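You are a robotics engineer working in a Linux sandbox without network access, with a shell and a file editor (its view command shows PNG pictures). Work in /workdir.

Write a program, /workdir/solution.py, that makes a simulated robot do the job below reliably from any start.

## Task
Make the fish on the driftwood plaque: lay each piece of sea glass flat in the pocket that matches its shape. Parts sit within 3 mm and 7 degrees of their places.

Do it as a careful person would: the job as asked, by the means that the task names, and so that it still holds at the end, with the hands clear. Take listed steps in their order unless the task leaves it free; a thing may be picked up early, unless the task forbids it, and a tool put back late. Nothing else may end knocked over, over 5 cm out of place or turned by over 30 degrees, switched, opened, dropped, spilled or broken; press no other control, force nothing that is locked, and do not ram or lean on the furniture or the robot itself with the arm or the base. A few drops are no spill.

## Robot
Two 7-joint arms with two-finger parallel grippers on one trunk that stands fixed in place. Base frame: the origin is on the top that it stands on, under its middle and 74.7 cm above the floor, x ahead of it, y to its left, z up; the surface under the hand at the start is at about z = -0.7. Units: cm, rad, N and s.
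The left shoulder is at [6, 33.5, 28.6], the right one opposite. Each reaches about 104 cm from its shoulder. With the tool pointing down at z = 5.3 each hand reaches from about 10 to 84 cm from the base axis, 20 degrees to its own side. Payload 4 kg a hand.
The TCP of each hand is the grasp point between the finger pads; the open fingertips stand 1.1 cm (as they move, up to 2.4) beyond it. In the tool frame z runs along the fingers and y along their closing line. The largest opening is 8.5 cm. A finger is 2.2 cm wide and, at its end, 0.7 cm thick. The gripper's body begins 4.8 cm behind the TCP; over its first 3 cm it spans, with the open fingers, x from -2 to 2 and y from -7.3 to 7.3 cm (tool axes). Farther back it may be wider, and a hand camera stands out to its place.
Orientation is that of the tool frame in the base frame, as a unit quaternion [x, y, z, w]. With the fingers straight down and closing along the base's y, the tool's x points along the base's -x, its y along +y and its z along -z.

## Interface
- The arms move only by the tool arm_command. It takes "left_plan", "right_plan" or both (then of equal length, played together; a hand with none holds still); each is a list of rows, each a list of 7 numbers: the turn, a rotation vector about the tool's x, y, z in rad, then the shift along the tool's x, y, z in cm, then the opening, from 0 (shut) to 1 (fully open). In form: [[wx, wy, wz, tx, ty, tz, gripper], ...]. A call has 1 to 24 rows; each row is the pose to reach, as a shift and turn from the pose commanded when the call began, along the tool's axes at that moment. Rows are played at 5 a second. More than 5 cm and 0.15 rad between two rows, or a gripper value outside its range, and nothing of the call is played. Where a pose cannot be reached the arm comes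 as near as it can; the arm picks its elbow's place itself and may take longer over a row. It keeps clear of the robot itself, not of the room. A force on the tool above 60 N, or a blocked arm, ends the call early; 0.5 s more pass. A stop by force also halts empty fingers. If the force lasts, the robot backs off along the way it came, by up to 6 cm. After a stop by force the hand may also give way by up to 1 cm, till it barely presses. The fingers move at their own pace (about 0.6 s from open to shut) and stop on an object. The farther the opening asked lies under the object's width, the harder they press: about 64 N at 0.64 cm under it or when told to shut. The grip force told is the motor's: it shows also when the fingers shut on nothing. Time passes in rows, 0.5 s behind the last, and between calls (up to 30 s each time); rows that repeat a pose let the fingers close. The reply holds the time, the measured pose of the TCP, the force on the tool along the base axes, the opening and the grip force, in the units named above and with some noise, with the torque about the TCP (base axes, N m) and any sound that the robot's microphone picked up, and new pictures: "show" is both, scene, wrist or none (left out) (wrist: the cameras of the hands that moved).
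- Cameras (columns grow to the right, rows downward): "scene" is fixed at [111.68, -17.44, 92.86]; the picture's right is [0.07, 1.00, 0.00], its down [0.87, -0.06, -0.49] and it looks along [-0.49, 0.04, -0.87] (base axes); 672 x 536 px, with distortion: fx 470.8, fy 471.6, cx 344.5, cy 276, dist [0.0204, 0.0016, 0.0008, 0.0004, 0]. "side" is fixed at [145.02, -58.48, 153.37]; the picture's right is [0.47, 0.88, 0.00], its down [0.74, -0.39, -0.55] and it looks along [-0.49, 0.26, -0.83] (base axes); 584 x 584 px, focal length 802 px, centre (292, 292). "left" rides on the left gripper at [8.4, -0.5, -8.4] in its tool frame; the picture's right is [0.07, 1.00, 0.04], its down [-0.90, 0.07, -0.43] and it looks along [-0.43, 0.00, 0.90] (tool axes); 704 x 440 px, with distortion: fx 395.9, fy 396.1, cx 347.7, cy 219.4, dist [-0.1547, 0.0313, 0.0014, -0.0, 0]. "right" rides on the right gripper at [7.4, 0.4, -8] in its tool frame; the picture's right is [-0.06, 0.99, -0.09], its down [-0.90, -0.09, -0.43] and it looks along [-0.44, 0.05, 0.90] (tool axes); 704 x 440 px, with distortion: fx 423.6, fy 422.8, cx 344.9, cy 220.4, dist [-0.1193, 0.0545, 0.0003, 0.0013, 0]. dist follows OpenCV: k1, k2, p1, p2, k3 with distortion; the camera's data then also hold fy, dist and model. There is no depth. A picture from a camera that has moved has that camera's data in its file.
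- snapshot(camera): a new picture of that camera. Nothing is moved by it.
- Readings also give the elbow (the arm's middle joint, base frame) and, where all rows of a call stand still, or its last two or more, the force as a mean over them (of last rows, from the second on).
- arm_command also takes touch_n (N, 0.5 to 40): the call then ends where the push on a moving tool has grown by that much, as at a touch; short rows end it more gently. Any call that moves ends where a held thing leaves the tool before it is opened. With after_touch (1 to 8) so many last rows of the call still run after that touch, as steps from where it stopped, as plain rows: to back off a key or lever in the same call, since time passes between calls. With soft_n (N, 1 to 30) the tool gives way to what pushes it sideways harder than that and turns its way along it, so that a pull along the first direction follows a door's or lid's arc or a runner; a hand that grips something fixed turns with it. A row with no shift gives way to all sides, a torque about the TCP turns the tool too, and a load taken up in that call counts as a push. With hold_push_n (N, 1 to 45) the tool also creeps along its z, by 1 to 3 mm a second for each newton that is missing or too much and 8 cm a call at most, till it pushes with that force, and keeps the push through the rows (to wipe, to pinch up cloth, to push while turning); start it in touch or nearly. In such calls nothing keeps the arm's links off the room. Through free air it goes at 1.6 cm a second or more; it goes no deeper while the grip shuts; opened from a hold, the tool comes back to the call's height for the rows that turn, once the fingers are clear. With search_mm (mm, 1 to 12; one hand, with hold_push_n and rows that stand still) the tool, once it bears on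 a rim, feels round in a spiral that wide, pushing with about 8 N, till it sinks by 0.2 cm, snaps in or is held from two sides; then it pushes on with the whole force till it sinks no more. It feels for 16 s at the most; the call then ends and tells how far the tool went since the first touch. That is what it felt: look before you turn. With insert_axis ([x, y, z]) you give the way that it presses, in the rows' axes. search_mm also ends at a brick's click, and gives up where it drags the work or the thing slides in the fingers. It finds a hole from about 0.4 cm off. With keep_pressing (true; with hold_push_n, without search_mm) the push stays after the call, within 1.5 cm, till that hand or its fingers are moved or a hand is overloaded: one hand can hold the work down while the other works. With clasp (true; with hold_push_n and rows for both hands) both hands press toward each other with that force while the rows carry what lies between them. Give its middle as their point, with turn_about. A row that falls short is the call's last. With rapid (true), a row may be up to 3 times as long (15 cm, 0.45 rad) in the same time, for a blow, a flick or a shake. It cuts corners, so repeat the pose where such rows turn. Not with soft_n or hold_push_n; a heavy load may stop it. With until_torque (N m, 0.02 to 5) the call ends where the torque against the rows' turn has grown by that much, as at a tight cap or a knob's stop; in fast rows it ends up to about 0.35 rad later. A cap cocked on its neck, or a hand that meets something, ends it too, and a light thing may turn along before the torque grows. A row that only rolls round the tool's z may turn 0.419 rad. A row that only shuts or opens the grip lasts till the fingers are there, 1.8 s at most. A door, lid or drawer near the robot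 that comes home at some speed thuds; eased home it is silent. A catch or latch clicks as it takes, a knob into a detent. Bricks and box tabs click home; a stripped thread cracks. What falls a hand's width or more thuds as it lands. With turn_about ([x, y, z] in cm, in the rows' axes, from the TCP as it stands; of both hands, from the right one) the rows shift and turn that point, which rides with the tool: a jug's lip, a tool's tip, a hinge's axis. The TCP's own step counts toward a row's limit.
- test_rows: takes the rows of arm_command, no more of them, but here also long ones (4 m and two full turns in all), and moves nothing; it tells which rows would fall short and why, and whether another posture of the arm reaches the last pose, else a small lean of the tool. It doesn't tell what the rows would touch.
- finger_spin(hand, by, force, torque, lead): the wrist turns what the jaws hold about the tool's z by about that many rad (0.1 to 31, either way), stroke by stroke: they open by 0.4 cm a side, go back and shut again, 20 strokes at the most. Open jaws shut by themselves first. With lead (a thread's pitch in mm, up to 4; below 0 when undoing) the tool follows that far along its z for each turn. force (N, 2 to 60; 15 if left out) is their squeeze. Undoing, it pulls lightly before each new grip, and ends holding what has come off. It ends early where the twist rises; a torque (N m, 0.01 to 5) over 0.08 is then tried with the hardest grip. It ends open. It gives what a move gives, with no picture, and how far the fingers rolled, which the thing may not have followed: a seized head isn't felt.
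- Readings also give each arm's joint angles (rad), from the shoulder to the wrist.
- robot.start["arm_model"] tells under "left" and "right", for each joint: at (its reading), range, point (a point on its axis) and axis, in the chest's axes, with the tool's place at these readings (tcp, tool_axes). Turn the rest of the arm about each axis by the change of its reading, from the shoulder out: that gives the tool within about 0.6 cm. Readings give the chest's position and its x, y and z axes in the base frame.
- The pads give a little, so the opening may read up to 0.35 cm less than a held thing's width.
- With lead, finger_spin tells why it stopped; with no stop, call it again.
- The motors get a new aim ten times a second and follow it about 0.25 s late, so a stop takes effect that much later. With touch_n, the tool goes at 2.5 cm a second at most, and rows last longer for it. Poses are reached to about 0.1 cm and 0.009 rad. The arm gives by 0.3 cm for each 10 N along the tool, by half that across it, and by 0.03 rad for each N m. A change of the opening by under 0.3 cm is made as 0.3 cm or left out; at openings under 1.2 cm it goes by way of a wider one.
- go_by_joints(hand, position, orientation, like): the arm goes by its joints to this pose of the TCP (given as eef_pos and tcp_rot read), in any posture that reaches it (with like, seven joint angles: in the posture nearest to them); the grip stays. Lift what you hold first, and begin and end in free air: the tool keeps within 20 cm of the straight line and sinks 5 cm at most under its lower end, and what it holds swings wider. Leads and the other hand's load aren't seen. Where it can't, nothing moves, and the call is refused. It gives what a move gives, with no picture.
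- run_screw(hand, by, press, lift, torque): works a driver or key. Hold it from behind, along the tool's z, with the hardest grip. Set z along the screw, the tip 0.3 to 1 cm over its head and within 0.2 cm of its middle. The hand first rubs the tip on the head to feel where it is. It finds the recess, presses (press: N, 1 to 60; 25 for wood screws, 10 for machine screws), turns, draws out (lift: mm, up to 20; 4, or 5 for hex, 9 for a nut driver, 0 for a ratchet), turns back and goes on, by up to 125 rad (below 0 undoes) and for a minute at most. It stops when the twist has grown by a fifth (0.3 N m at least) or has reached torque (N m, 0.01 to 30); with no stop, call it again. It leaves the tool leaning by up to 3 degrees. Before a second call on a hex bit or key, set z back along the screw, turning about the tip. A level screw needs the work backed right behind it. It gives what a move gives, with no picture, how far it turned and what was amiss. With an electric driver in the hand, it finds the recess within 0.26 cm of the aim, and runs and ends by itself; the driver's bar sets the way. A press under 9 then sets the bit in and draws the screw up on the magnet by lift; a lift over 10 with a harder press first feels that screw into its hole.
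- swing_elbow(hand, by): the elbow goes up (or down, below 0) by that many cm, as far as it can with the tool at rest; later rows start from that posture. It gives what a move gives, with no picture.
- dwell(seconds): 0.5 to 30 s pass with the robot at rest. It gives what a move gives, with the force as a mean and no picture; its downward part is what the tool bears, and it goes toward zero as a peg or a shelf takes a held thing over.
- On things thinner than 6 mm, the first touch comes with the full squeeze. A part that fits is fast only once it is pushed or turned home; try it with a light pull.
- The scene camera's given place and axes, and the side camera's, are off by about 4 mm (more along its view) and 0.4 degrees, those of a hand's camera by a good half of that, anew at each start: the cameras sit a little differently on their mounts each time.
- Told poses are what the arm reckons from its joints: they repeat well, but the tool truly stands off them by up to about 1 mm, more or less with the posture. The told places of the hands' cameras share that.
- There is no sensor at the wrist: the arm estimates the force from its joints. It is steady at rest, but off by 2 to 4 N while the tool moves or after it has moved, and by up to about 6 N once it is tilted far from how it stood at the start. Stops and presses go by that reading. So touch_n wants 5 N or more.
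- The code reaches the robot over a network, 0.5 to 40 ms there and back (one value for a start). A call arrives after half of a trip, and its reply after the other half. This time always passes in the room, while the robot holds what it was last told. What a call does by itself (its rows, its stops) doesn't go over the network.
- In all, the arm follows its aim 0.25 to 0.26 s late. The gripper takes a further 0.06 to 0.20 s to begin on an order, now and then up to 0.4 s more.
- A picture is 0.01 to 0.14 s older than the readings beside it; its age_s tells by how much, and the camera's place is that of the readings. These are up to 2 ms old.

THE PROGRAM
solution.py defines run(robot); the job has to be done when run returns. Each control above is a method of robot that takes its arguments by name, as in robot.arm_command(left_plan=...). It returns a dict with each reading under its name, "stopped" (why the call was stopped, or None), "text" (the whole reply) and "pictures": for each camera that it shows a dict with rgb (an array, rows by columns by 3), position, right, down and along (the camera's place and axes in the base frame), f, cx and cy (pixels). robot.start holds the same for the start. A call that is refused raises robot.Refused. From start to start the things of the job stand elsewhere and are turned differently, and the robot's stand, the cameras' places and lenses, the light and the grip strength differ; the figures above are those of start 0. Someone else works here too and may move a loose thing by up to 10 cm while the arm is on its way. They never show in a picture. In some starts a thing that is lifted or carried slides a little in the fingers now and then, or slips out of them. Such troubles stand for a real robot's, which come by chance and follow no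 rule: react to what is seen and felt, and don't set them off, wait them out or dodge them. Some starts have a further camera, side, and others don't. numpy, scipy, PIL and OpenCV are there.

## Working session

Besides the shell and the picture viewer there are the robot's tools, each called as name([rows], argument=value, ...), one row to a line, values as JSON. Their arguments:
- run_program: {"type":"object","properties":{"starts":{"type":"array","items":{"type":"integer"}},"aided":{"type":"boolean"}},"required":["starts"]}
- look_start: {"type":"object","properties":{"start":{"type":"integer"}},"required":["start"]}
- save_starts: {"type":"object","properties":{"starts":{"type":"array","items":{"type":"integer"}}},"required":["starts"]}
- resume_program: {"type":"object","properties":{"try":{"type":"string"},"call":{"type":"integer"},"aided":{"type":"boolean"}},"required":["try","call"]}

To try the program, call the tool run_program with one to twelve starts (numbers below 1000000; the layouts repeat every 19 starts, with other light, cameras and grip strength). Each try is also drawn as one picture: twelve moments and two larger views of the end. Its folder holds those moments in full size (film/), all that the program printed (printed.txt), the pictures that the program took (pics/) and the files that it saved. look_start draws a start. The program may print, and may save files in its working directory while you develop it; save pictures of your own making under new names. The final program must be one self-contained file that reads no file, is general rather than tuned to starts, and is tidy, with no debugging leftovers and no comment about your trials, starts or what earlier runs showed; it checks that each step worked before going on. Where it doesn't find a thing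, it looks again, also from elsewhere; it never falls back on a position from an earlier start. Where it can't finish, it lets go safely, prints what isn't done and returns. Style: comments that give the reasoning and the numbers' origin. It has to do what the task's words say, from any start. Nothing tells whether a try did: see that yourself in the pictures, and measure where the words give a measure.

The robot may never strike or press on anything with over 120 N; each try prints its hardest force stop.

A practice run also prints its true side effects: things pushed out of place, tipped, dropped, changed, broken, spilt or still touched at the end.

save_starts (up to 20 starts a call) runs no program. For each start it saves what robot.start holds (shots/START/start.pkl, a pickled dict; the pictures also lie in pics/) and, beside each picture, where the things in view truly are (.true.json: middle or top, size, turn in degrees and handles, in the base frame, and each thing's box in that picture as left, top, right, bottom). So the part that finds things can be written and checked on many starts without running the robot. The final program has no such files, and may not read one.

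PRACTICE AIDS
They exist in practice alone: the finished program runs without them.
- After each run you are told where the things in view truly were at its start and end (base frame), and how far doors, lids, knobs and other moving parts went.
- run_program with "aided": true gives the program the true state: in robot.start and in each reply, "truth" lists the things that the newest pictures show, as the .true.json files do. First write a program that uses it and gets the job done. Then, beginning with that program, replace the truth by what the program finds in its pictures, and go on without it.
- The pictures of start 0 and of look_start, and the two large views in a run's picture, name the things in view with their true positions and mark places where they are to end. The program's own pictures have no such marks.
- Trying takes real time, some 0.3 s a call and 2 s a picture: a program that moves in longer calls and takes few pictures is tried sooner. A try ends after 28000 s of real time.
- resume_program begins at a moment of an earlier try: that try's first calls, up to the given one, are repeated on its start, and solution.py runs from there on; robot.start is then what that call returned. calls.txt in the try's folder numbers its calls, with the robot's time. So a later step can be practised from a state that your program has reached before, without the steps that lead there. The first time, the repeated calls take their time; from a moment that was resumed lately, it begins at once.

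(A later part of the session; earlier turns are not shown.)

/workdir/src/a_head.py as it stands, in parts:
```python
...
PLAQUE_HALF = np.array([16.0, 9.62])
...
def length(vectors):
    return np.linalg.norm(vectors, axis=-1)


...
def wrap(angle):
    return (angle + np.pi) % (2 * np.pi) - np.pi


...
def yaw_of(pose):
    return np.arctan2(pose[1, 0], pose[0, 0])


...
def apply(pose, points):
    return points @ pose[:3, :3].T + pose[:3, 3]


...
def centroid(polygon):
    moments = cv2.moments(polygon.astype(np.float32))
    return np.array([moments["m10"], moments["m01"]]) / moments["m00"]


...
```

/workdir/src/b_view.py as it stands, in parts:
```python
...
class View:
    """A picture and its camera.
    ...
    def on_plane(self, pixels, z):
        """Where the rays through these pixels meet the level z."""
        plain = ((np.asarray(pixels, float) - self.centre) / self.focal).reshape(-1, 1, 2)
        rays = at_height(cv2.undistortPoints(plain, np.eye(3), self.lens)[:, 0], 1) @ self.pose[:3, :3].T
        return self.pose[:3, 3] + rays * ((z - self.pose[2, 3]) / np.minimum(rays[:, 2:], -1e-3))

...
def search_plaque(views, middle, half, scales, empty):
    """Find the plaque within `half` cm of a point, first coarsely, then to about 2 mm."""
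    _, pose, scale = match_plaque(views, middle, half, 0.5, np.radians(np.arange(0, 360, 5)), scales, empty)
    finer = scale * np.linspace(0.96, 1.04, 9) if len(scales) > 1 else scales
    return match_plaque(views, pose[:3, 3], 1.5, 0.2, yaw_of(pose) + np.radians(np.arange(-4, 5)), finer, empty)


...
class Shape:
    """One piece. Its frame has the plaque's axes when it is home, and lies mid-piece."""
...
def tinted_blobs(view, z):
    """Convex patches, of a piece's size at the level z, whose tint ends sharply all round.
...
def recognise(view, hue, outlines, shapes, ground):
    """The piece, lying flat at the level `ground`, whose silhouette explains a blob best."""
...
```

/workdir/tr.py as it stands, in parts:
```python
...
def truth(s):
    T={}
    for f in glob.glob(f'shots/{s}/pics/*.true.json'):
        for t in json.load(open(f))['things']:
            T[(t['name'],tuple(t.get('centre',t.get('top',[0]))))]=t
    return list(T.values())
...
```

```bash
cd /workdir; cat > tv.py <<'E'
import pickle,time,json,tr,sys
exec(open('src/a_head.py').read()+open('src/b_view.py').read())
SZ=np.array([[4.8,5.097],[3.192,5.892],[3.251,5.971],[3.32,5.484],[4.083,3.802],[4.82,4.699],[4.418,4.147],[5.224,2.96],[4.004,2.854],[3.643,3.055]])
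for s in range(20):
    d=pickle.load(open(f'shots/{s}/start.pkl','rb'));T=tr.truth(s);pq=[t for t in T if 'plaque' in t['name']][0];k=pq['size'][0]/32
    for cn in d['pictures']:
        G=[t for t in json.load(open(f'shots/{s}/pics/000_{cn}.true.json'))['things'] if 'glass' in t['name']]
        if len(G)==10:break
    V={c:View(p) for c,p in d['pictures'].items()};t0=time.time()
    sc,pose,scale=search_plaque([V['scene']],np.array([35,0,1.5]),45,[.94,1,1.06],range(10))
    print(s,'%.2f'%sc,(pose[:2,3]-pq['centre'][:2]).round(1),'%.0f %.3f t%.1f'%(np.degrees(yaw_of(pose))-pq['yaw'],scale/k,time.time()-t0))
    shapes=[Shape(i,k) for i in range(10)];z=pq['foot_top_z'][0]
    for cn in('scene','left','right'):
        t0=time.time();out=[];fp=[]
        for hue,o in tinted_blobs(V[cn],z+.7):
            c=V[cn].on_plane(centroid(o[0]),z+.7)[0]
            if abs(c[1])>70 or (abs(apply(np.linalg.inv(pose),c)[:2])<PLAQUE_HALF*k).all():continue
            p=recognise(V[cn],hue,o,shapes,z);dd=[length(p.pose[:3,3]-g['centre']) for g in G];i=np.argmin(dd)
            if dd[i]<2.5: out.append('%d%s:%.0f'%(i,'' if i==p.shape.index and abs(wrap(yaw_of(p.pose)-np.radians(G[i]['yaw'])))<.2 else 'X',p.agreement*100))
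            else: fp.append('(%.0f,%.0f):%.0f'%(*p.pose[:2,3],p.agreement*100))
        print('    ',cn,len(out),*sorted(out),'FP',*fp,'t%.1f'%(time.time()-t0))
E
python3 tv.py
```

```text
0 0.40 [1.2 0.9] 0 1.020 t0.6
     scene 10 0:97 1:100 2X:93 3:100 4:86 5:85 6:100 7:94 8:100 9:100 FP (-0,47):69 (87,-12):22 (21,10):63 (99,11):46 (12,39):61 (17,-35):48 (6,30):58 (-16,-20):48 (-13,-2):72 (1,-1):66 (-10,9):77 t1.0
     left 2 0:92 2:75 FP t0.2
     right 3 4:93 7:62 8:95 FP t0.2
1 0.35 [ 0.7 -0.8] -0 1.053 t0.7
     scene 10 0:98 1:97 2:100 3:97 4:95 5:82 6:84 7X:95 8:90 9:100 FP (-15,68):85 (48,-25):22 t0.7
     left 3 2:97 8:93 9:89 FP t0.2
     right 5 0:100 2:91 3:100 5:62 8:93 FP (48,-26):25 t0.3
2 0.38 [ 0.4 -0.9] -0 1.020 t0.6
     scene 10 0:78 1:68 2:96 3:80 4:78 5:60 6:81 7X:81 8X:94 9:100 FP (-2,59):57 (-127,68):43 (38,31):22 (9,30):52 t0.7
     left 1 4:64 FP (38,31):12 (75,-4):63 (64,61):46 (50,59):12 t0.3
     right 4 0:73 1:79 4:85 9:99 FP t0.2
3 0.39 [-0.1  0.6] 0 1.022 t0.7
     scene 10 0:84 1:79 2:83 3:89 4:95 5:78 6:78 7:66 8X:87 9:100 FP (73,-65):48 (29,-69):91 (44,-37):17 (75,-46):60 t0.6
     left 2 0:80 2X:86 FP t0.2
     right 5 0:80 1:80 2:76 3:95 8:100 FP (43,-37):11 t0.4
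4 0.31 [-0.5  0. ] 1 1.023 t0.7
     scene 9 0:76 1:99 2X:89 3X:86 4:100 5:75 6:76 7:86 8:99 FP (35,-42):25 (68,35):51 (39,17):40 (66,33):47 (59,59):79 (63,56):73 (52,-29):51 (-5,7):55 t0.8
     left 1 1:78 FP (39,17):19 t0.2
     right 2 1:96 3:88 FP (36,-42):18 t0.2
5 0.37 [-0.5  0.8] 0 1.013 t0.6
     scene 10 0:78 1:96 2X:80 3:83 4:88 5:67 6:56 7:65 8X:78 9:91 FP (-7,-57):56 (41,-34):41 (-2,-11):48 (66,-52):57 t0.7
     left 4 2X:67 3:80 8:97 9:84 FP t0.2
     right 1 2:70 FP (54,-64):16 t0.2
6 0.35 [0.5 0. ] 0 1.014 t0.7
     scene 9 0:86 1:90 2X:59 3:99 4:100 5:76 6:78 8X:89 9:99 FP (-2,-0):55 t0.5
     left 3 1:63 3:70 9:89 FP (84,-32):86 t0.2
     right 0 FP (62,-70):45 t0.1
7 0.37 [ 0.6 -0.6] -0 1.049 t0.6
     scene 10 0:97 1:84 2:85 3:81 4:97 5:73 6:63 7:72 8:97 9:92 FP (51,52):43 (47,48):49 (-15,56):83 (55,-29):30 (35,33):47 (11,34):64 (30,67):69 (-11,-18):47 (15,64):74 t0.8
     left 1 2:73 FP (83,-10):0 t0.1
     right 1 1:82 FP (54,-29):18 t0.1
8 0.38 [-0.8  0.3] 1 1.033 t0.7
     scene 9 0:94 1:96 2:87 3:100 4:94 6:81 7:79 8X:94 9:93 FP (-6,48):94 (49,40):73 (53,45):63 (51,-39):51 (2,23):79 (56,35):62 (59,44):69 (-2,17):50 (80,-50):51 (80,-44):50 t0.9
     left 2 1:98 4:65 FP (56,57):62 t0.2
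     right 3 1:75 2:69 4:75 FP (52,-40):44 t0.3
9 0.33 [ 0.1 -1.4] -0 1.034 t0.6
     scene 10 0:100 1:100 2:86 3:98 4:98 5:96 6:81 7:59 8:98 9:98 FP (-5,12):64 t0.6
     left 1 6:72 FP t0.2
     right 4 1:100 2:98 6:87 9:100 FP t0.3
10 0.32 [ 0.8 -0.6] 1 1.026 t0.6
     scene 10 0:99 1:98 2:100 3:100 4:96 5:75 6:80 7X:67 8:92 9:100 FP (43,33):26 (-1,0):46 t0.6
     left 3 1:60 6:68 9:97 FP t0.2
     right 2 3:100 6:69 FP t0.2
11 0.32 [0.4 0.1] -0 1.033 t0.6
     scene 10 0:100 1:87 2:89 3:97 4:100 5:68 6X:57 7:96 8:95 9:83 FP t0.5
     left 6 0:87 1:75 2:85 3:97 4:92 8:83 FP (71,26):44 t0.4
     right 2 3X:62 4:99 FP t0.1
12 0.38 [-0.2  0.4] 1 1.053 t0.6
     scene 10 0:83 1:100 2:99 3:100 4:100 5:97 6:88 7:84 8:97 9:100 FP (4,55):63 (-14,54):71 (39,59):64 (15,42):53 (2,30):44 t0.7
     left 1 3:64 FP t0.1
     right 2 3:76 8:89 FP (70,-50):43 t0.2
13 0.32 [-0.1 -0.4] 0 1.046 t0.6
     scene 10 0X:67 1:83 2:91 3:87 4:100 5:89 6:80 7:86 8:100 9:100 FP (34,-31):24 (20,66):26 (9,-30):69 t0.6
     left 3 2X:81 4:100 8:92 FP (82,62):43 t0.2
     right 5 1:97 2:86 3:99 4:98 8:95 FP (34,-31):15 t0.3
14 0.33 [ 0.8 -0.4] 0 1.030 t0.6
     scene 8 0:95 1:94 2:95 3:97 4:96 5:93 6:82 8:98 FP (17,66):81 (46,26):30 (116,6):73 (34,64):42 (49,61):54 (10,-38):29 (76,56):46 (-6,17):32 t0.8
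     left 2 2:90 3:58 FP (44,26):19 t0.2
     right 4 0:93 2X:77 3:97 5:58 FP t0.3
15 0.37 [0.1 0.1] -0 1.019 t0.7
     scene 10 0:100 1X:75 2X:90 3:86 4:100 5X:94 6:92 7:100 8:100 9:96 FP (8,70):64 (49,-24):43 (11,-36):68 (7,8):39 (2,3):76 (73,-23):40 (77,19):53 (74,-28):54 (10,52):54 (61,56):60 t1.1
     left 2 0:77 3:52 FP t0.2
     right 2 3:99 5:73 FP (49,-25):16 t0.2
16 0.37 [ 0.3 -1. ] 1 1.063 t0.7
     scene 10 0:81 1:98 2X:89 3:99 4X:85 5:58 6X:88 7:72 8X:86 9:91 FP (74,64):55 (77,51):89 (63,-53):34 (-1,5):90 (-3,10):82 t0.8
     left 5 0:77 1:100 2X:81 6:74 8:93 FP (51,28):15 (85,-19):49 t0.4
     right 5 0:97 2:93 5:82 6:92 8:91 FP t0.3
17 0.35 [ 0.4 -0.8] 1 1.058 t0.7
     scene 10 0:98 1:99 2:96 3:100 4:98 5:80 6:72 7:72 8X:94 9:95 FP (-12,58):83 (42,36):46 t0.7
     left 1 5:79 FP (42,34):17 t0.2
     right 5 3:82 5:64 7X:63 8:91 9:89 FP (42,33):7 t0.3
18 0.37 [ 0.9 -1.1] -0 1.049 t0.6
     scene 10 0:99 1:90 2X:86 3:98 4:96 5:58 6:76 7:73 8:92 9:100 FP (49,50):48 (54,38):62 (-12,55):88 (44,-41):15 (41,62):88 (37,35):43 t0.8
     left 2 4:72 7:88 FP t0.1
     right 2 4:60 9:74 FP (44,-41):19 t0.2
19 0.41 [ 0.7 -1.3] 0 1.010 t0.6
     scene 10 0X:68 1X:78 2:85 3:79 4:89 5:66 6:73 7X:77 8:89 9:65 FP (-3,28):76 (-10,-1):70 (88,-12):16 (-5,22):79 (-45,55):81 (21,8):13 (107,17):72 t0.8
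     left 3 0:77 2:70 7:53 FP t0.2
     right 6 0:83 2X:77 4:100 6:59 7:82 8X:50 FP (88,-12):30 (110,-53):70 (88,11):42 t0.4
```

```bash
cd /workdir && ls -la . src runs && cat src/a_head.py
```

```text
.:
total 92
drwxr-xr-x  8 agent agent 4096 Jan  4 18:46 .
drwxr-xr-x 22 root  root  4096 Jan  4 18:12 ..
-rw-r--r--  1 agent agent 1257 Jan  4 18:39 ba.pkl
-rw-r--r--  1 agent agent 4598 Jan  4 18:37 ba.py
-rw-r--r--  1 agent agent 1257 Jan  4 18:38 ba0.pkl
-rw-r--r--  1 agent agent 1605 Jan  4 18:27 cam.py
-rw-r--r--  1 agent agent 1650 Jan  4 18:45 ch.py
-rw-r--r--  1 agent agent 1480 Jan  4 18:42 gr.py
-rw-r--r--  1 agent agent 3822 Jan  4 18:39 pf.py
-rw-r--r--  1 agent agent 1478 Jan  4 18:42 pf2.py
drwxr-xr-x  2 agent agent 4096 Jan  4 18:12 pics
-rw-r--r--  1 agent agent 1182 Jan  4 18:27 rect.py
drwxr-xr-x  5 agent agent 4096 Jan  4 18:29 runs
drwxr-xr-x 22 agent agent 4096 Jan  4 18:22 shots
-rw-r--r--  1 agent agent 6069 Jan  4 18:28 solution.py
drwxr-xr-x  2 agent agent 4096 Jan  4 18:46 src
drwxr-xr-x  3 agent agent 4096 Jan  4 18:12 start0
-rw-r--r--  1 agent agent  665 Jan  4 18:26 tile.py
-rw-r--r--  1 agent agent  640 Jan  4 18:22 tr.py
-rw-r--r--  1 agent agent 1635 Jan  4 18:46 tv.py
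drwxr-xr-x  2 agent agent 4096 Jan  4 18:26 v

runs:
total 20
drwxr-xr-x 5 agent agent 4096 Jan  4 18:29 .
drwxr-xr-x 8 agent agent 4096 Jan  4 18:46 ..
drwxr-xr-x 3 agent agent 4096 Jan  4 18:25 002_start6
drwxr-xr-x 4 agent agent 4096 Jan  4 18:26 003_start2
drwxr-xr-x 4 agent agent 4096 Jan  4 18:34 004_start2

src:
total 44
drwxr-xr-x 2 agent agent  4096 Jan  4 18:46 .
drwxr-xr-x 8 agent agent  4096 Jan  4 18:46 ..
-rw-r--r-- 1 agent agent  6542 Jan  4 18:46 a_head.py
-rw-r--r-- 1 agent agent 17778 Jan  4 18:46 b_view.py
-rw-r--r-- 1 agent agent  3080 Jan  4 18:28 exp1.py
-rw-r--r-- 1 agent agent  2989 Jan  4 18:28 kin0.py
"""Lay the ten pieces of sea glass in the pockets of the driftwood fish plaque.

A pocket is only 0.8 mm wider than its piece on each side, while a hand camera's told place is off
by 2 mm or more. So both hand cameras are first calibrated on the empty plaque. Then each piece is
found by its tint, told from the others by its outline, gripped, measured again between the fingers,
lined up with the pocket as the same camera sees it, and lowered till the arm feels the floor. A
piece that can't be taken upright by a hand that also reaches its pocket is first moved to a free
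spot. Units: cm, rad, N. A pose is a 4 x 4 matrix, in the base frame unless its name says otherwise.
"""
import itertools
from dataclasses import dataclass

import cv2
import numpy as np
from scipy.ndimage import gaussian_filter1d
from scipy.optimize import least_squares
from scipy.sparse.csgraph import dijkstra
from scipy.spatial.distance import cdist
from scipy.spatial.transform import Rotation

# ---------------------------------------------------------------------------------------------
# The fish's design
# ---------------------------------------------------------------------------------------------

# Rims of the pockets, anticlockwise, from the middle of the top of a plaque 32 cm long; traced from
# hand-camera pictures. Plaque and glass come in one common scale, which is measured on the spot.
POCKETS = {
    "head": [(-9.27, -2.63), (-8.76, 0.46), (-9.36, 2.82), (-11.49, 2.29), (-13.87, -0.82), (-12.59, -2.01)],
    "front slice": [(-4.87, -3.03), (-6.11, 3.11), (-7.87, 2.89), (-8.39, -2.71)],
    "middle slice": [(-2.58, -3.02), (-1.54, 0.79), (-1.86, 3.0), (-5.05, 3.11), (-4.12, -3.02)],
    "rear slice": [(-1.61, -2.94), (2.01, -2.19), (1.39, 2.48), (-0.88, 2.92)],
    "tail root": [(2.34, 2.33), (2.97, -2.03), (6.33, -0.98), (6.77, 0.85)],
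    "upper tail fin": [(7.51, 0.31), (10.47, 0.42), (12.87, 5.22), (11.31, 5.12), (7.72, 2.15)],
    "lower tail fin": [(12.45, -4.62), (10.46, -0.85), (7.51, -0.43), (7.72, -2.18), (10.89, -4.84)],
    "back fin": [(1.3, 6.31), (-0.6, 7.26), (-2.88, 6.54), (-4.61, 4.49), (1.08, 4.06)],
    "belly fin": [(-0.95, -7.43), (-1.14, -4.18), (-5.38, -4.29), (-4.54, -6.18)],
    "bubble": [(-11.54, 3.96), (-9.61, 6.93), (-10.95, 7.26), (-13.33, 6.13), (-13.87, 4.4)],
}
NAMES = list(POCKETS)
RIMS = [np.array(rim) for rim in POCKETS.values()]
PLAQUE_HALF = np.array([16.0, 9.62])
PLAQUE_OUTLINE = PLAQUE_HALF * [[-1, -1], [1, -1], [1, 1], [-1, 1]]
PLAQUE_HEIGHT = 2.04
POCKET_DEPTH = 0.5
GLASS_HEIGHT = 1.4
PLAY = 0.08           # between a piece and the wall of its pocket
CORNER = 0.4          # radius of a piece's corners
BEVEL = 0.07          # worn edges put the visible outline this far inside the true one

X_AXIS, Y_AXIS, Z_AXIS = np.eye(3)


class Setback(Exception):
    """A step did not work out; the caller may try another way."""


# ---------------------------------------------------------------------------------------------
# Geometry
# ---------------------------------------------------------------------------------------------

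def length(vectors):
    return np.linalg.norm(vectors, axis=-1)


def unit(vectors):
    return vectors / np.maximum(length(vectors), 1e-9)[..., None]


def wrap(angle):
    return (angle + np.pi) % (2 * np.pi) - np.pi


def compass(count):
    """Evenly spread directions in the plane."""
    angles = np.arange(count) * 2 * np.pi / count
    return np.column_stack([np.cos(angles), np.sin(angles)])


def at_height(points, z):
    points = np.asarray(points, float)
    return np.concatenate([points, np.full(points.shape[:-1] + (1,), z)], -1)


def turn(axis, angle):
    """Rotation matrix about one axis, or a stack of them for many angles."""
    cross = np.cross(np.eye(3), unit(axis))
    angle = np.asarray(angle, float)[..., None, None]
    return np.eye(3) + np.sin(angle) * cross + (1 - np.cos(angle)) * (cross @ cross)


def make_pose(rot, place):
    pose = np.eye(4)
    pose[:3, :3], pose[:3, 3] = rot, place
    return pose


def flat_pose(place, yaw=0.0):
    return make_pose(turn(Z_AXIS, yaw), place)


def step_pose(step):
    """The pose for six numbers: a shift, then a rotation vector."""
    return make_pose(Rotation.from_rotvec(step[3:]).as_matrix(), step[:3])


def step_between(start, end):
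    """The six numbers that lead from one pose to another, in the first one's axes."""
    change = np.linalg.inv(start) @ end
    return np.concatenate([change[:3, 3], Rotation.from_matrix(change[:3, :3]).as_rotvec()])


def raised(pose, by):
    return flat_pose(by * Z_AXIS) @ pose


def yaw_of(pose):
    return np.arctan2(pose[1, 0], pose[0, 0])


def tilt_of(pose):
    return np.arccos(np.clip(pose[2, 2], -1, 1))


def apply(pose, points):
    return points @ pose[:3, :3].T + pose[:3, 3]


def footprint(pose, polygon):
    """Plan view of a polygon that lies in a pose's xy plane."""
    return apply(pose, at_height(polygon, 0))[..., :2]


def normals(polygon):
    """Outward normals of an anticlockwise polygon's sides."""
    sides = np.roll(polygon, -1, 0) - polygon
    return unit(np.column_stack([sides[:, 1], -sides[:, 0]]))


def inset(polygon, by):
    after = normals(polygon)
    before = np.roll(after, 1, 0)
    return polygon - by * (after + before) / (1 + (after * before).sum(1))[:, None]


def rounded(core, radius):
    """A polygon grown by a radius, with five points to each corner."""
    after = normals(core)
    share = np.linspace(0, 1, 5)[:, None]
    arcs = unit(np.roll(after, 1, 0)[:, None] * (1 - share) + after[:, None] * share)
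    return (core[:, None] + radius * arcs).reshape(-1, 2)


def centroid(polygon):
    moments = cv2.moments(polygon.astype(np.float32))
    return np.array([moments["m10"], moments["m01"]]) / moments["m00"]


def separation(first, second):
    """Gap between two convex polygons, below zero where they overlap."""
    ways = np.vstack([normals(first), normals(second)])
    a, b = first @ ways.T, second @ ways.T
    return max((b.min(0) - a.max(0)).max(), (a.min(0) - b.max(0)).max())


def along_sides(polygon, spacing):
    """Points on a polygon's sides, 3 mm clear of its blunt corners, and their outward normals."""
    points, outward = [], []
    for start, end, normal in zip(polygon, np.roll(polygon, -1, 0), normals(polygon)):
        for way in np.arange(0.3, length(end - start) - 0.3, spacing):
            points.append(start + way * unit(end - start))
            outward.append(normal)
    return np.array(points), np.array(outward)
```

```bash
cd /workdir && cat src/b_view.py
```

```text
# ---------------------------------------------------------------------------------------------
# Pictures
# ---------------------------------------------------------------------------------------------

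class View:
    """A picture and its camera.

    Colours are taken as logarithms: shade then changes mostly `light`, and glass shifts `tint` by
    the same amount whatever lies behind it and whatever the camera's colour cast is.
    """

    def __init__(self, picture, correction=np.eye(4)):
        axes = np.column_stack([picture["right"], picture["down"], picture["along"]])
        self.told = make_pose(Rotation.from_matrix(axes).as_matrix(), picture["position"])
        self.pose = self.told @ correction
        self.focal = np.array([picture["f"], picture.get("fy", picture["f"])], float)
        self.centre = np.array([picture["cx"], picture["cy"]], float)
        self.lens = np.array(picture.get("dist", np.zeros(5)), float)
        # The 15 grey levels added keep the grain of black parts from blowing up.
        colour = np.log(cv2.GaussianBlur(np.asarray(picture["rgb"], np.float32), (0, 0), 0.7) + 15)
        self.light = colour.mean(2)
        self.tint = colour @ unit(np.float32([[1, -1, 0], [1, 1, -2]])).T
        self.hidden = np.zeros(self.light.shape, np.uint8)

    def project(self, points):
        local = (points - self.pose[:3, 3]) @ self.pose[:3, :3]
        depth = np.maximum(local[..., 2], 1e-3)
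        x, y = local[..., 0] / depth, local[..., 1] / depth
        # No lens here sees past 1.5 focal lengths off its axis; beyond, the polynomial would fold back.
        beyond = np.maximum(np.hypot(x, y) / 1.5, 1)
        x, y = x / beyond, y / beyond
        k1, k2, p1, p2, k3 = self.lens
        r2 = x * x + y * y
        gain = 1 + r2 * (k1 + r2 * (k2 + r2 * k3))
        bent = np.stack([x * gain + 2 * p1 * x * y + p2 * (r2 + 2 * x * x),
                         y * gain + 2 * p2 * x * y + p1 * (r2 + 2 * y * y)], -1)
        return bent * np.minimum(beyond, 10)[..., None] * self.focal + self.centre

    def on_plane(self, pixels, z):
        """Where the rays through these pixels meet the level z."""
        plain = ((np.asarray(pixels, float) - self.centre) / self.focal).reshape(-1, 1, 2)
        rays = at_height(cv2.undistortPoints(plain, np.eye(3), self.lens)[:, 0], 1) @ self.pose[:3, :3].T
        return self.pose[:3, 3] + rays * ((z - self.pose[2, 3]) / np.minimum(rays[:, 2:], -1e-3))

    def zoom(self, point):
        """Pixels to a centimetre at a point."""
        return self.focal[0] / max((point - self.pose[:3, 3]) @ self.pose[:3, 2], 1.0)

    def shows(self, pixels):
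        """Whether pixels lie in the picture and aren't marked as hidden."""
        return sample(self.hidden, pixels, 255) == 0

    def hide(self, points, margin=0.0):
        """Mark what lies behind a convex body, and within a margin (cm) of it."""
        hull = cv2.convexHull(self.project(points).astype(np.int32))
        cv2.fillConvexPoly(self.hidden, hull, 255)
        cv2.polylines(self.hidden, [hull], True, 255, 1 + int(2 * margin * self.zoom(points.mean(0))))

    def hide_spheres(self, centres, radii):
        for centre, radius in zip(centres, radii):
            if (centre - self.pose[:3, 3]) @ self.pose[:3, 2] > radius:
                ray = unit(centre - self.pose[:3, 3])
                across = unit(np.cross(ray, self.pose[:3, 0]))
                self.hide(centre + radius * compass(12) @ [across, np.cross(ray, across)])


def sample(image, pixels, outside=np.nan):
    """An image's values between its pixels."""
    grid = np.asarray(pixels, np.float32)
    values = cv2.remap(image, grid.reshape(len(grid), -1, 2), None, cv2.INTER_LINEAR,
                       borderValue=(outside,) * 4)
    return values.reshape(grid.shape[:-1] + image.shape[2:])


def plan_grid(middle, half, cell):
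    """Points of a square plan; the first index runs along y, the second along x."""
    ticks = np.arange(-round(half / cell), round(half / cell) + 1) * cell
    return np.stack(np.meshgrid(middle[0] + ticks, middle[1] + ticks), -1)


def find_edges(view, image, pixels, ways, reach, least, falling=False):
    """Search along `ways` for the farthest sharp step within `reach` pixels of each pixel.

    A step must change the image by `least` a pixel, downward if `falling`. Returns the pixels of
    the steps, where one was found, and where the picture allowed a search at all.
    """
    offsets = np.arange(-reach - 1, reach + 1.01, 0.25)
    lines = pixels[:, None] + offsets[:, None] * ways[:, None]
    visible = view.shows(lines).all(1)
    slope = 4 * gaussian_filter1d(np.nan_to_num(sample(image, lines)), 2.5, order=1, mode="nearest")
    slope = -slope if falling else np.abs(slope)
    before, middle, after = slope[:, 3:-5], slope[:, 4:-4], slope[:, 5:-3]
    # Sharpening rings a strong step with weak ones, so a step must also reach a share of the strongest.
    peaks = (middle > before) & (middle >= after) & (middle > np.maximum(least, 0.25 * middle.max(1))[:, None])
    at = np.arange(len(pixels)), peaks.shape[1] - 1 - peaks[:, ::-1].argmax(1)
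    bend = np.minimum(before[at] - 2 * middle[at] + after[at], -1e-9)
    offset = offsets[4:-4][at[1]] + 0.25 * np.clip((before[at] - after[at]) / (2 * bend), -1, 1)
    return pixels + offset[:, None] * ways, visible & peaks.any(1), visible


@dataclass
class Fit:
    pose: np.ndarray
    agreement: float        # share of the visible outline at which the picture has an edge
    visible: float          # share of the outline that is in view


def fit_outline(view, guess, doubt, outline, reaches, tolerance):
    """Shift and turn a body till its outline lies on the picture's edges.

    `doubt` says how far off each of the six numbers of the guess may be, in the body's axes.
    outline(pose, reach) gives points of the body, their normals in the picture, their weights
    (1 / pixels) and what find_edges found for them. The search narrows through `reaches` (cm).
    """
    zoom = view.zoom(guess[:3, 3])
    step = np.zeros(6)
    for reach in np.maximum(np.multiply(reaches, zoom), 2.0):
        points, ways, weights, (edges, found, visible) = outline(guess @ step_pose(step), reach)
        for _ in range(4):
            miss, *probes = [((view.project(apply(guess @ step_pose(step + probe), points)) - edges) * ways).sum(1)
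                             for probe in 1e-4 * np.eye(7, 6, -1)]
            slopes = (np.array(probes) - miss) / 1e-4
            trust = found * weights ** 2 / (1 + (4 * miss / reach) ** 2)     # stray edges count little
            stiffness = np.diag(1 / np.square(doubt))
            step -= np.linalg.solve(slopes * trust @ slopes.T + stiffness, slopes @ (trust * miss) + stiffness @ step)
    agrees = found & (np.abs(miss) < max(tolerance * zoom, 1.0))
    return Fit(guess @ step_pose(step), weights[agrees].sum() / max(weights[visible].sum(), 1e-9), visible.mean())


# ---------------------------------------------------------------------------------------------
# The plaque
# ---------------------------------------------------------------------------------------------

def match_plaque(views, middle, half, cell, yaws, scales, empty):
    """Slide the pattern of pale pockets in dark wood over plan views. Returns score, pose, scale."""
    grid = plan_grid(middle, half + 23, cell)       # 23 cm holds the largest plaque's corners
    blur = 1.2 / cell                               # about the width of the wood between two pockets
    plan, seen = 0, 0
    for view in views:
        pixels = view.project(at_height(grid, middle[2]))
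        shown = view.shows(pixels).astype(np.float32)
        light = sample(view.light, pixels, 0) * shown
        around = cv2.GaussianBlur(light, (0, 0), blur) / (cv2.GaussianBlur(shown, (0, 0), blur) + 1e-6)
        plan, seen = plan + np.tanh((light - around) / 0.15) * shown, seen + shown
    plan = plan / np.maximum(seen, 1)
    size = round(23 / cell)
    best = (-np.inf, None, None)
    for yaw, scale in itertools.product(yaws, scales):
        pattern = np.full((2 * size + 1,) * 2, 255, np.uint8)
        for polygon, shade in [(PLAQUE_OUTLINE, 0)] + [(RIMS[index], 255) for index in empty]:
            corners = footprint(flat_pose([size, size, 0], yaw), inset(polygon * scale / cell, 0.5))
            cv2.fillConvexPoly(pattern, np.int32(corners * 16), shade, cv2.LINE_AA, 4)
        pattern = np.float32(pattern) - cv2.GaussianBlur(np.float32(pattern), (0, 0), blur)
        _, score, _, (x, y) = cv2.minMaxLoc(cv2.matchTemplate(plan, pattern / np.abs(pattern).sum(), cv2.TM_CCORR))
        if score > best[0]:
            best = (score, flat_pose(at_height(grid[y + size, x + size], middle[2]), yaw), scale)
    return best


def search_plaque(views, middle, half, scales, empty):
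    """Find the plaque within `half` cm of a point, first coarsely, then to about 2 mm."""
    _, pose, scale = match_plaque(views, middle, half, 0.5, np.radians(np.arange(0, 360, 5)), scales, empty)
    finer = scale * np.linspace(0.96, 1.04, 9) if len(scales) > 1 else scales
    return match_plaque(views, pose[:3, 3], 1.5, 0.2, yaw_of(pose) + np.radians(np.arange(-4, 5)), finer, empty)


def fit_plaque(view, guess, scale, empty, doubt, reaches, focus=None):
    """Fit the rims of the empty pockets and the plaque's border; pocket `focus` counts most.

    Walls and cast shadows give further edges beyond a rim, so the search starts on the wood and
    takes the first step, bright or dark. The wood's grain stays under 0.02 a pixel.
    """
    border, outward = along_sides(PLAQUE_OUTLINE * scale, 0.7)
    parts = [(border, -outward, 1.0)]
    parts += [(*along_sides(RIMS[index] * scale, 0.2), 2.5 if index == focus else 1.0) for index in empty]
    pivot = flat_pose(at_height([0, 0] if focus is None else centroid(RIMS[focus]) * scale, 0))
    points = at_height(np.vstack([part[0] for part in parts]), 0) - pivot[:3, 3]
    to_wood = at_height(np.vstack([part[1] for part in parts]), 0)
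    weights = np.concatenate([np.full(len(part[0]), part[2]) for part in parts])

    def outline(pose, reach):
        pixels = view.project(apply(pose, points))
        along = unit(view.project(apply(pose, points + 0.05 * np.cross(Z_AXIS, to_wood))) - pixels)
        ways = np.column_stack([-along[:, 1], along[:, 0]])
        return points, ways, weights, find_edges(view, view.light, pixels, ways, reach, 0.03)

    fit = fit_outline(view, guess @ pivot, doubt, outline, reaches, 0.04)
    return Fit(fit.pose @ np.linalg.inv(pivot), fit.agreement, fit.visible)


def solve_mounts(sightings, scale):
    """Find the errors of the cameras' mounts, and the plaque's true pose and scale.

    A sighting is (hand's number, the camera's told pose, the plaque's pose in the camera, were it
    of the given scale). All must put the plaque in one place. Also returns each one's misfit (cm).
    """
    marks = at_height(PLAQUE_OUTLINE * 0.6, 0)
    first = sightings[0][1] @ sightings[0][2]

    def misses(values):
        true = apply(flat_pose(values[:3], values[3]), marks * values[4])
        mounts = values[5:].reshape(2, 6)
        return np.array([apply(told @ step_pose(mounts[hand]), apply(seen, marks) * values[4]) - true
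                         for hand, told, seen in sightings])

    # Told poses scatter by 0.4 mm with the posture; mounts are off by some 2.5 mm and 0.25 degrees.
    mount_doubt = np.tile(np.repeat([0.25, 0.0045], 3), 2)
    start = np.concatenate([first[:3, 3], [yaw_of(first), 1], np.zeros(12)])
    values = least_squares(lambda v: np.append(misses(v) / 0.06, v[5:] / mount_doubt), start, loss="soft_l1").x
    return ([step_pose(mount) for mount in values[5:].reshape(2, 6)], flat_pose(values[:3], values[3]),
            scale * values[4], length(misses(values)).mean(1))


# ---------------------------------------------------------------------------------------------
# The glass
# ---------------------------------------------------------------------------------------------

class Shape:
    """One piece. Its frame has the plaque's axes when it is home, and lies mid-piece."""

    def __init__(self, index, scale):
        self.index, self.name = index, NAMES[index]
        self.height, self.radius = GLASS_HEIGHT * scale, CORNER * scale
        middle = centroid(RIMS[index])
        self.core = (inset(RIMS[index], PLAY + CORNER) - middle) * scale
        self.outline = rounded(self.core, self.radius)
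        seen = rounded(self.core, self.radius - BEVEL * scale)
        self.solid = np.vstack([at_height(seen, -self.height / 2), at_height(seen, self.height / 2)])
        self.home = flat_pose(at_height(middle * scale, self.height / 2 - POCKET_DEPTH * scale))


@dataclass(eq=False)
class Piece:
    """A piece as last seen."""
    shape: Shape
    pose: np.ndarray
    hue: np.ndarray         # the direction in which it shifts the tint
    agreement: float
    zoom: float             # of the picture that showed it


def fit_glass(view, shape, hue, guess, doubt, reaches):
    """Fit a piece's silhouette to where its tint ends."""
    image = view.tint @ np.float32(hue)

    def outline(pose, reach):
        corners = view.project(apply(pose, shape.solid))
        hull = cv2.convexHull(np.float32(corners), returnPoints=False)[:, 0]
        ends = np.roll(hull, -1)
        way = np.append(0, np.cumsum(length(corners[ends] - corners[hull])))
        side, share = np.divmod(np.interp(np.arange(120) / 120 * way[-1], way, np.arange(len(way))), 1)
        side = np.minimum(side.astype(int), len(hull) - 1)
        points = shape.solid[hull[side]] * (1 - share[:, None]) + shape.solid[ends[side]] * share[:, None]
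        ways = normals(corners[hull])[side]
        # A side seen at under 13 degrees mirrors the table, and its outline is three times less sure.
        rays = points - apply(np.linalg.inv(pose), view.pose[:3, 3])
        slant = np.abs(unit(np.cross(rays, shape.solid[ends[side]] - shape.solid[hull[side]]))[:, 2])
        edges = find_edges(view, image, view.project(apply(pose, points)), ways, reach, 0.008, falling=True)
        return points, ways, np.interp(slant, [0.2, 0.3], [0.25, 0.75]), edges

    return fit_outline(view, guess, doubt, outline, reaches, 0.07)


def tinted_blobs(view, z):
    """Convex patches, of a piece's size at the level z, whose tint ends sharply all round.

    The table's own tint drifts with light and shade by as much as pale glass differs from it, so
    all thresholds are tried along twelve hues. Returns (hue, outlines at its thresholds) for each.
    """
    found = []
    for number, hue in enumerate(np.float32(compass(12))):
        image = cv2.GaussianBlur(view.tint @ hue, (0, 0), 0.8)
        for level in np.arange(np.percentile(image[::4, ::4], 30) + 0.02, image.max(), 0.025)[:20]:
            for contour in cv2.findContours(np.uint8(image > level), cv2.RETR_LIST, cv2.CHAIN_APPROX_NONE)[0]:
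                if not 20 < len(contour) < 900:
                    continue
                hull = cv2.convexHull(contour)[:, 0]
                area = cv2.contourArea(contour)
                if area < max(30, 0.85 * cv2.contourArea(hull)):
                    continue
                middle = centroid(hull)
                # The pieces show 6 to 21 square cm, less at a slant or when partly hidden.
                if not 3 < area / view.zoom(view.on_plane(middle, z)[0]) ** 2 < 32:
                    continue
                out = 3 * unit(contour[:, 0] - middle)
                contrast = np.percentile(np.nan_to_num(sample(image, contour[:, 0] - out)
                                                       - sample(image, contour[:, 0] + out)), 30)
                if contrast > 0.035 and view.shows(middle[None])[0]:
                    found.append((contrast, number, middle, hull))
    blobs = []
    while found:
        _, number, middle, hull = max(found, key=lambda blob: blob[0])
        same = [length(blob[2] - middle) < 0.5 * np.sqrt(cv2.contourArea(hull)) for blob in found]
        blobs.append((compass(12)[number], [blob[3] for blob in itertools.compress(found, same) if blob[1] == number]))
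        found = [blob for blob, taken in zip(found, same) if not taken]
    return blobs


def recognise(view, hue, outlines, shapes, ground):
    """The piece, lying flat at the level `ground`, whose silhouette explains a blob best."""
    ways = compass(32)
    spans = np.array([(outline @ ways.T).max(0) for outline in outlines])
    middle = view.on_plane(centroid(outlines[0]), ground + shapes[0].height / 2)[0]
    yaws = np.radians(np.arange(0, 360, 4))
    guesses = []
    for shape in shapes:
        pixels = view.project(shape.solid @ turn(Z_AXIS, -yaws) + middle)
        # Compare how far blob and silhouette extend in each direction, less what a shift explains.
        miss = spans[:, None] - (pixels @ ways.T).max(1)
        shift = miss @ ways * 2 / len(ways)
        error = (miss - shift @ ways.T).std(2) + 0.5 * np.abs(miss.mean(2))
        best = error.min(0)
        for at in np.flatnonzero((best <= np.roll(best, 1)) & (best < np.roll(best, -1))):
            place = view.on_plane(view.project(middle) + shift[error[:, at].argmin(), at], middle[2])[0]
            guesses.append((best[at], shape, flat_pose(place, yaws[at])))
    pieces = []
    for error, shape, guess in sorted(guesses, key=lambda guess: guess[0])[:4]:
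        fit = fit_glass(view, shape, hue, guess, [0.5, 0.5, 0.01, 0.002, 0.002, 0.2], [0.3, 0.15, 0.12])
        agreement = fit.agreement * min(1.0, fit.visible + 0.2)
        pieces.append((agreement - error / view.zoom(middle), Piece(shape, fit.pose, hue, agreement, view.zoom(middle))))
    return max(pieces, key=lambda piece: piece[0])[1]
```

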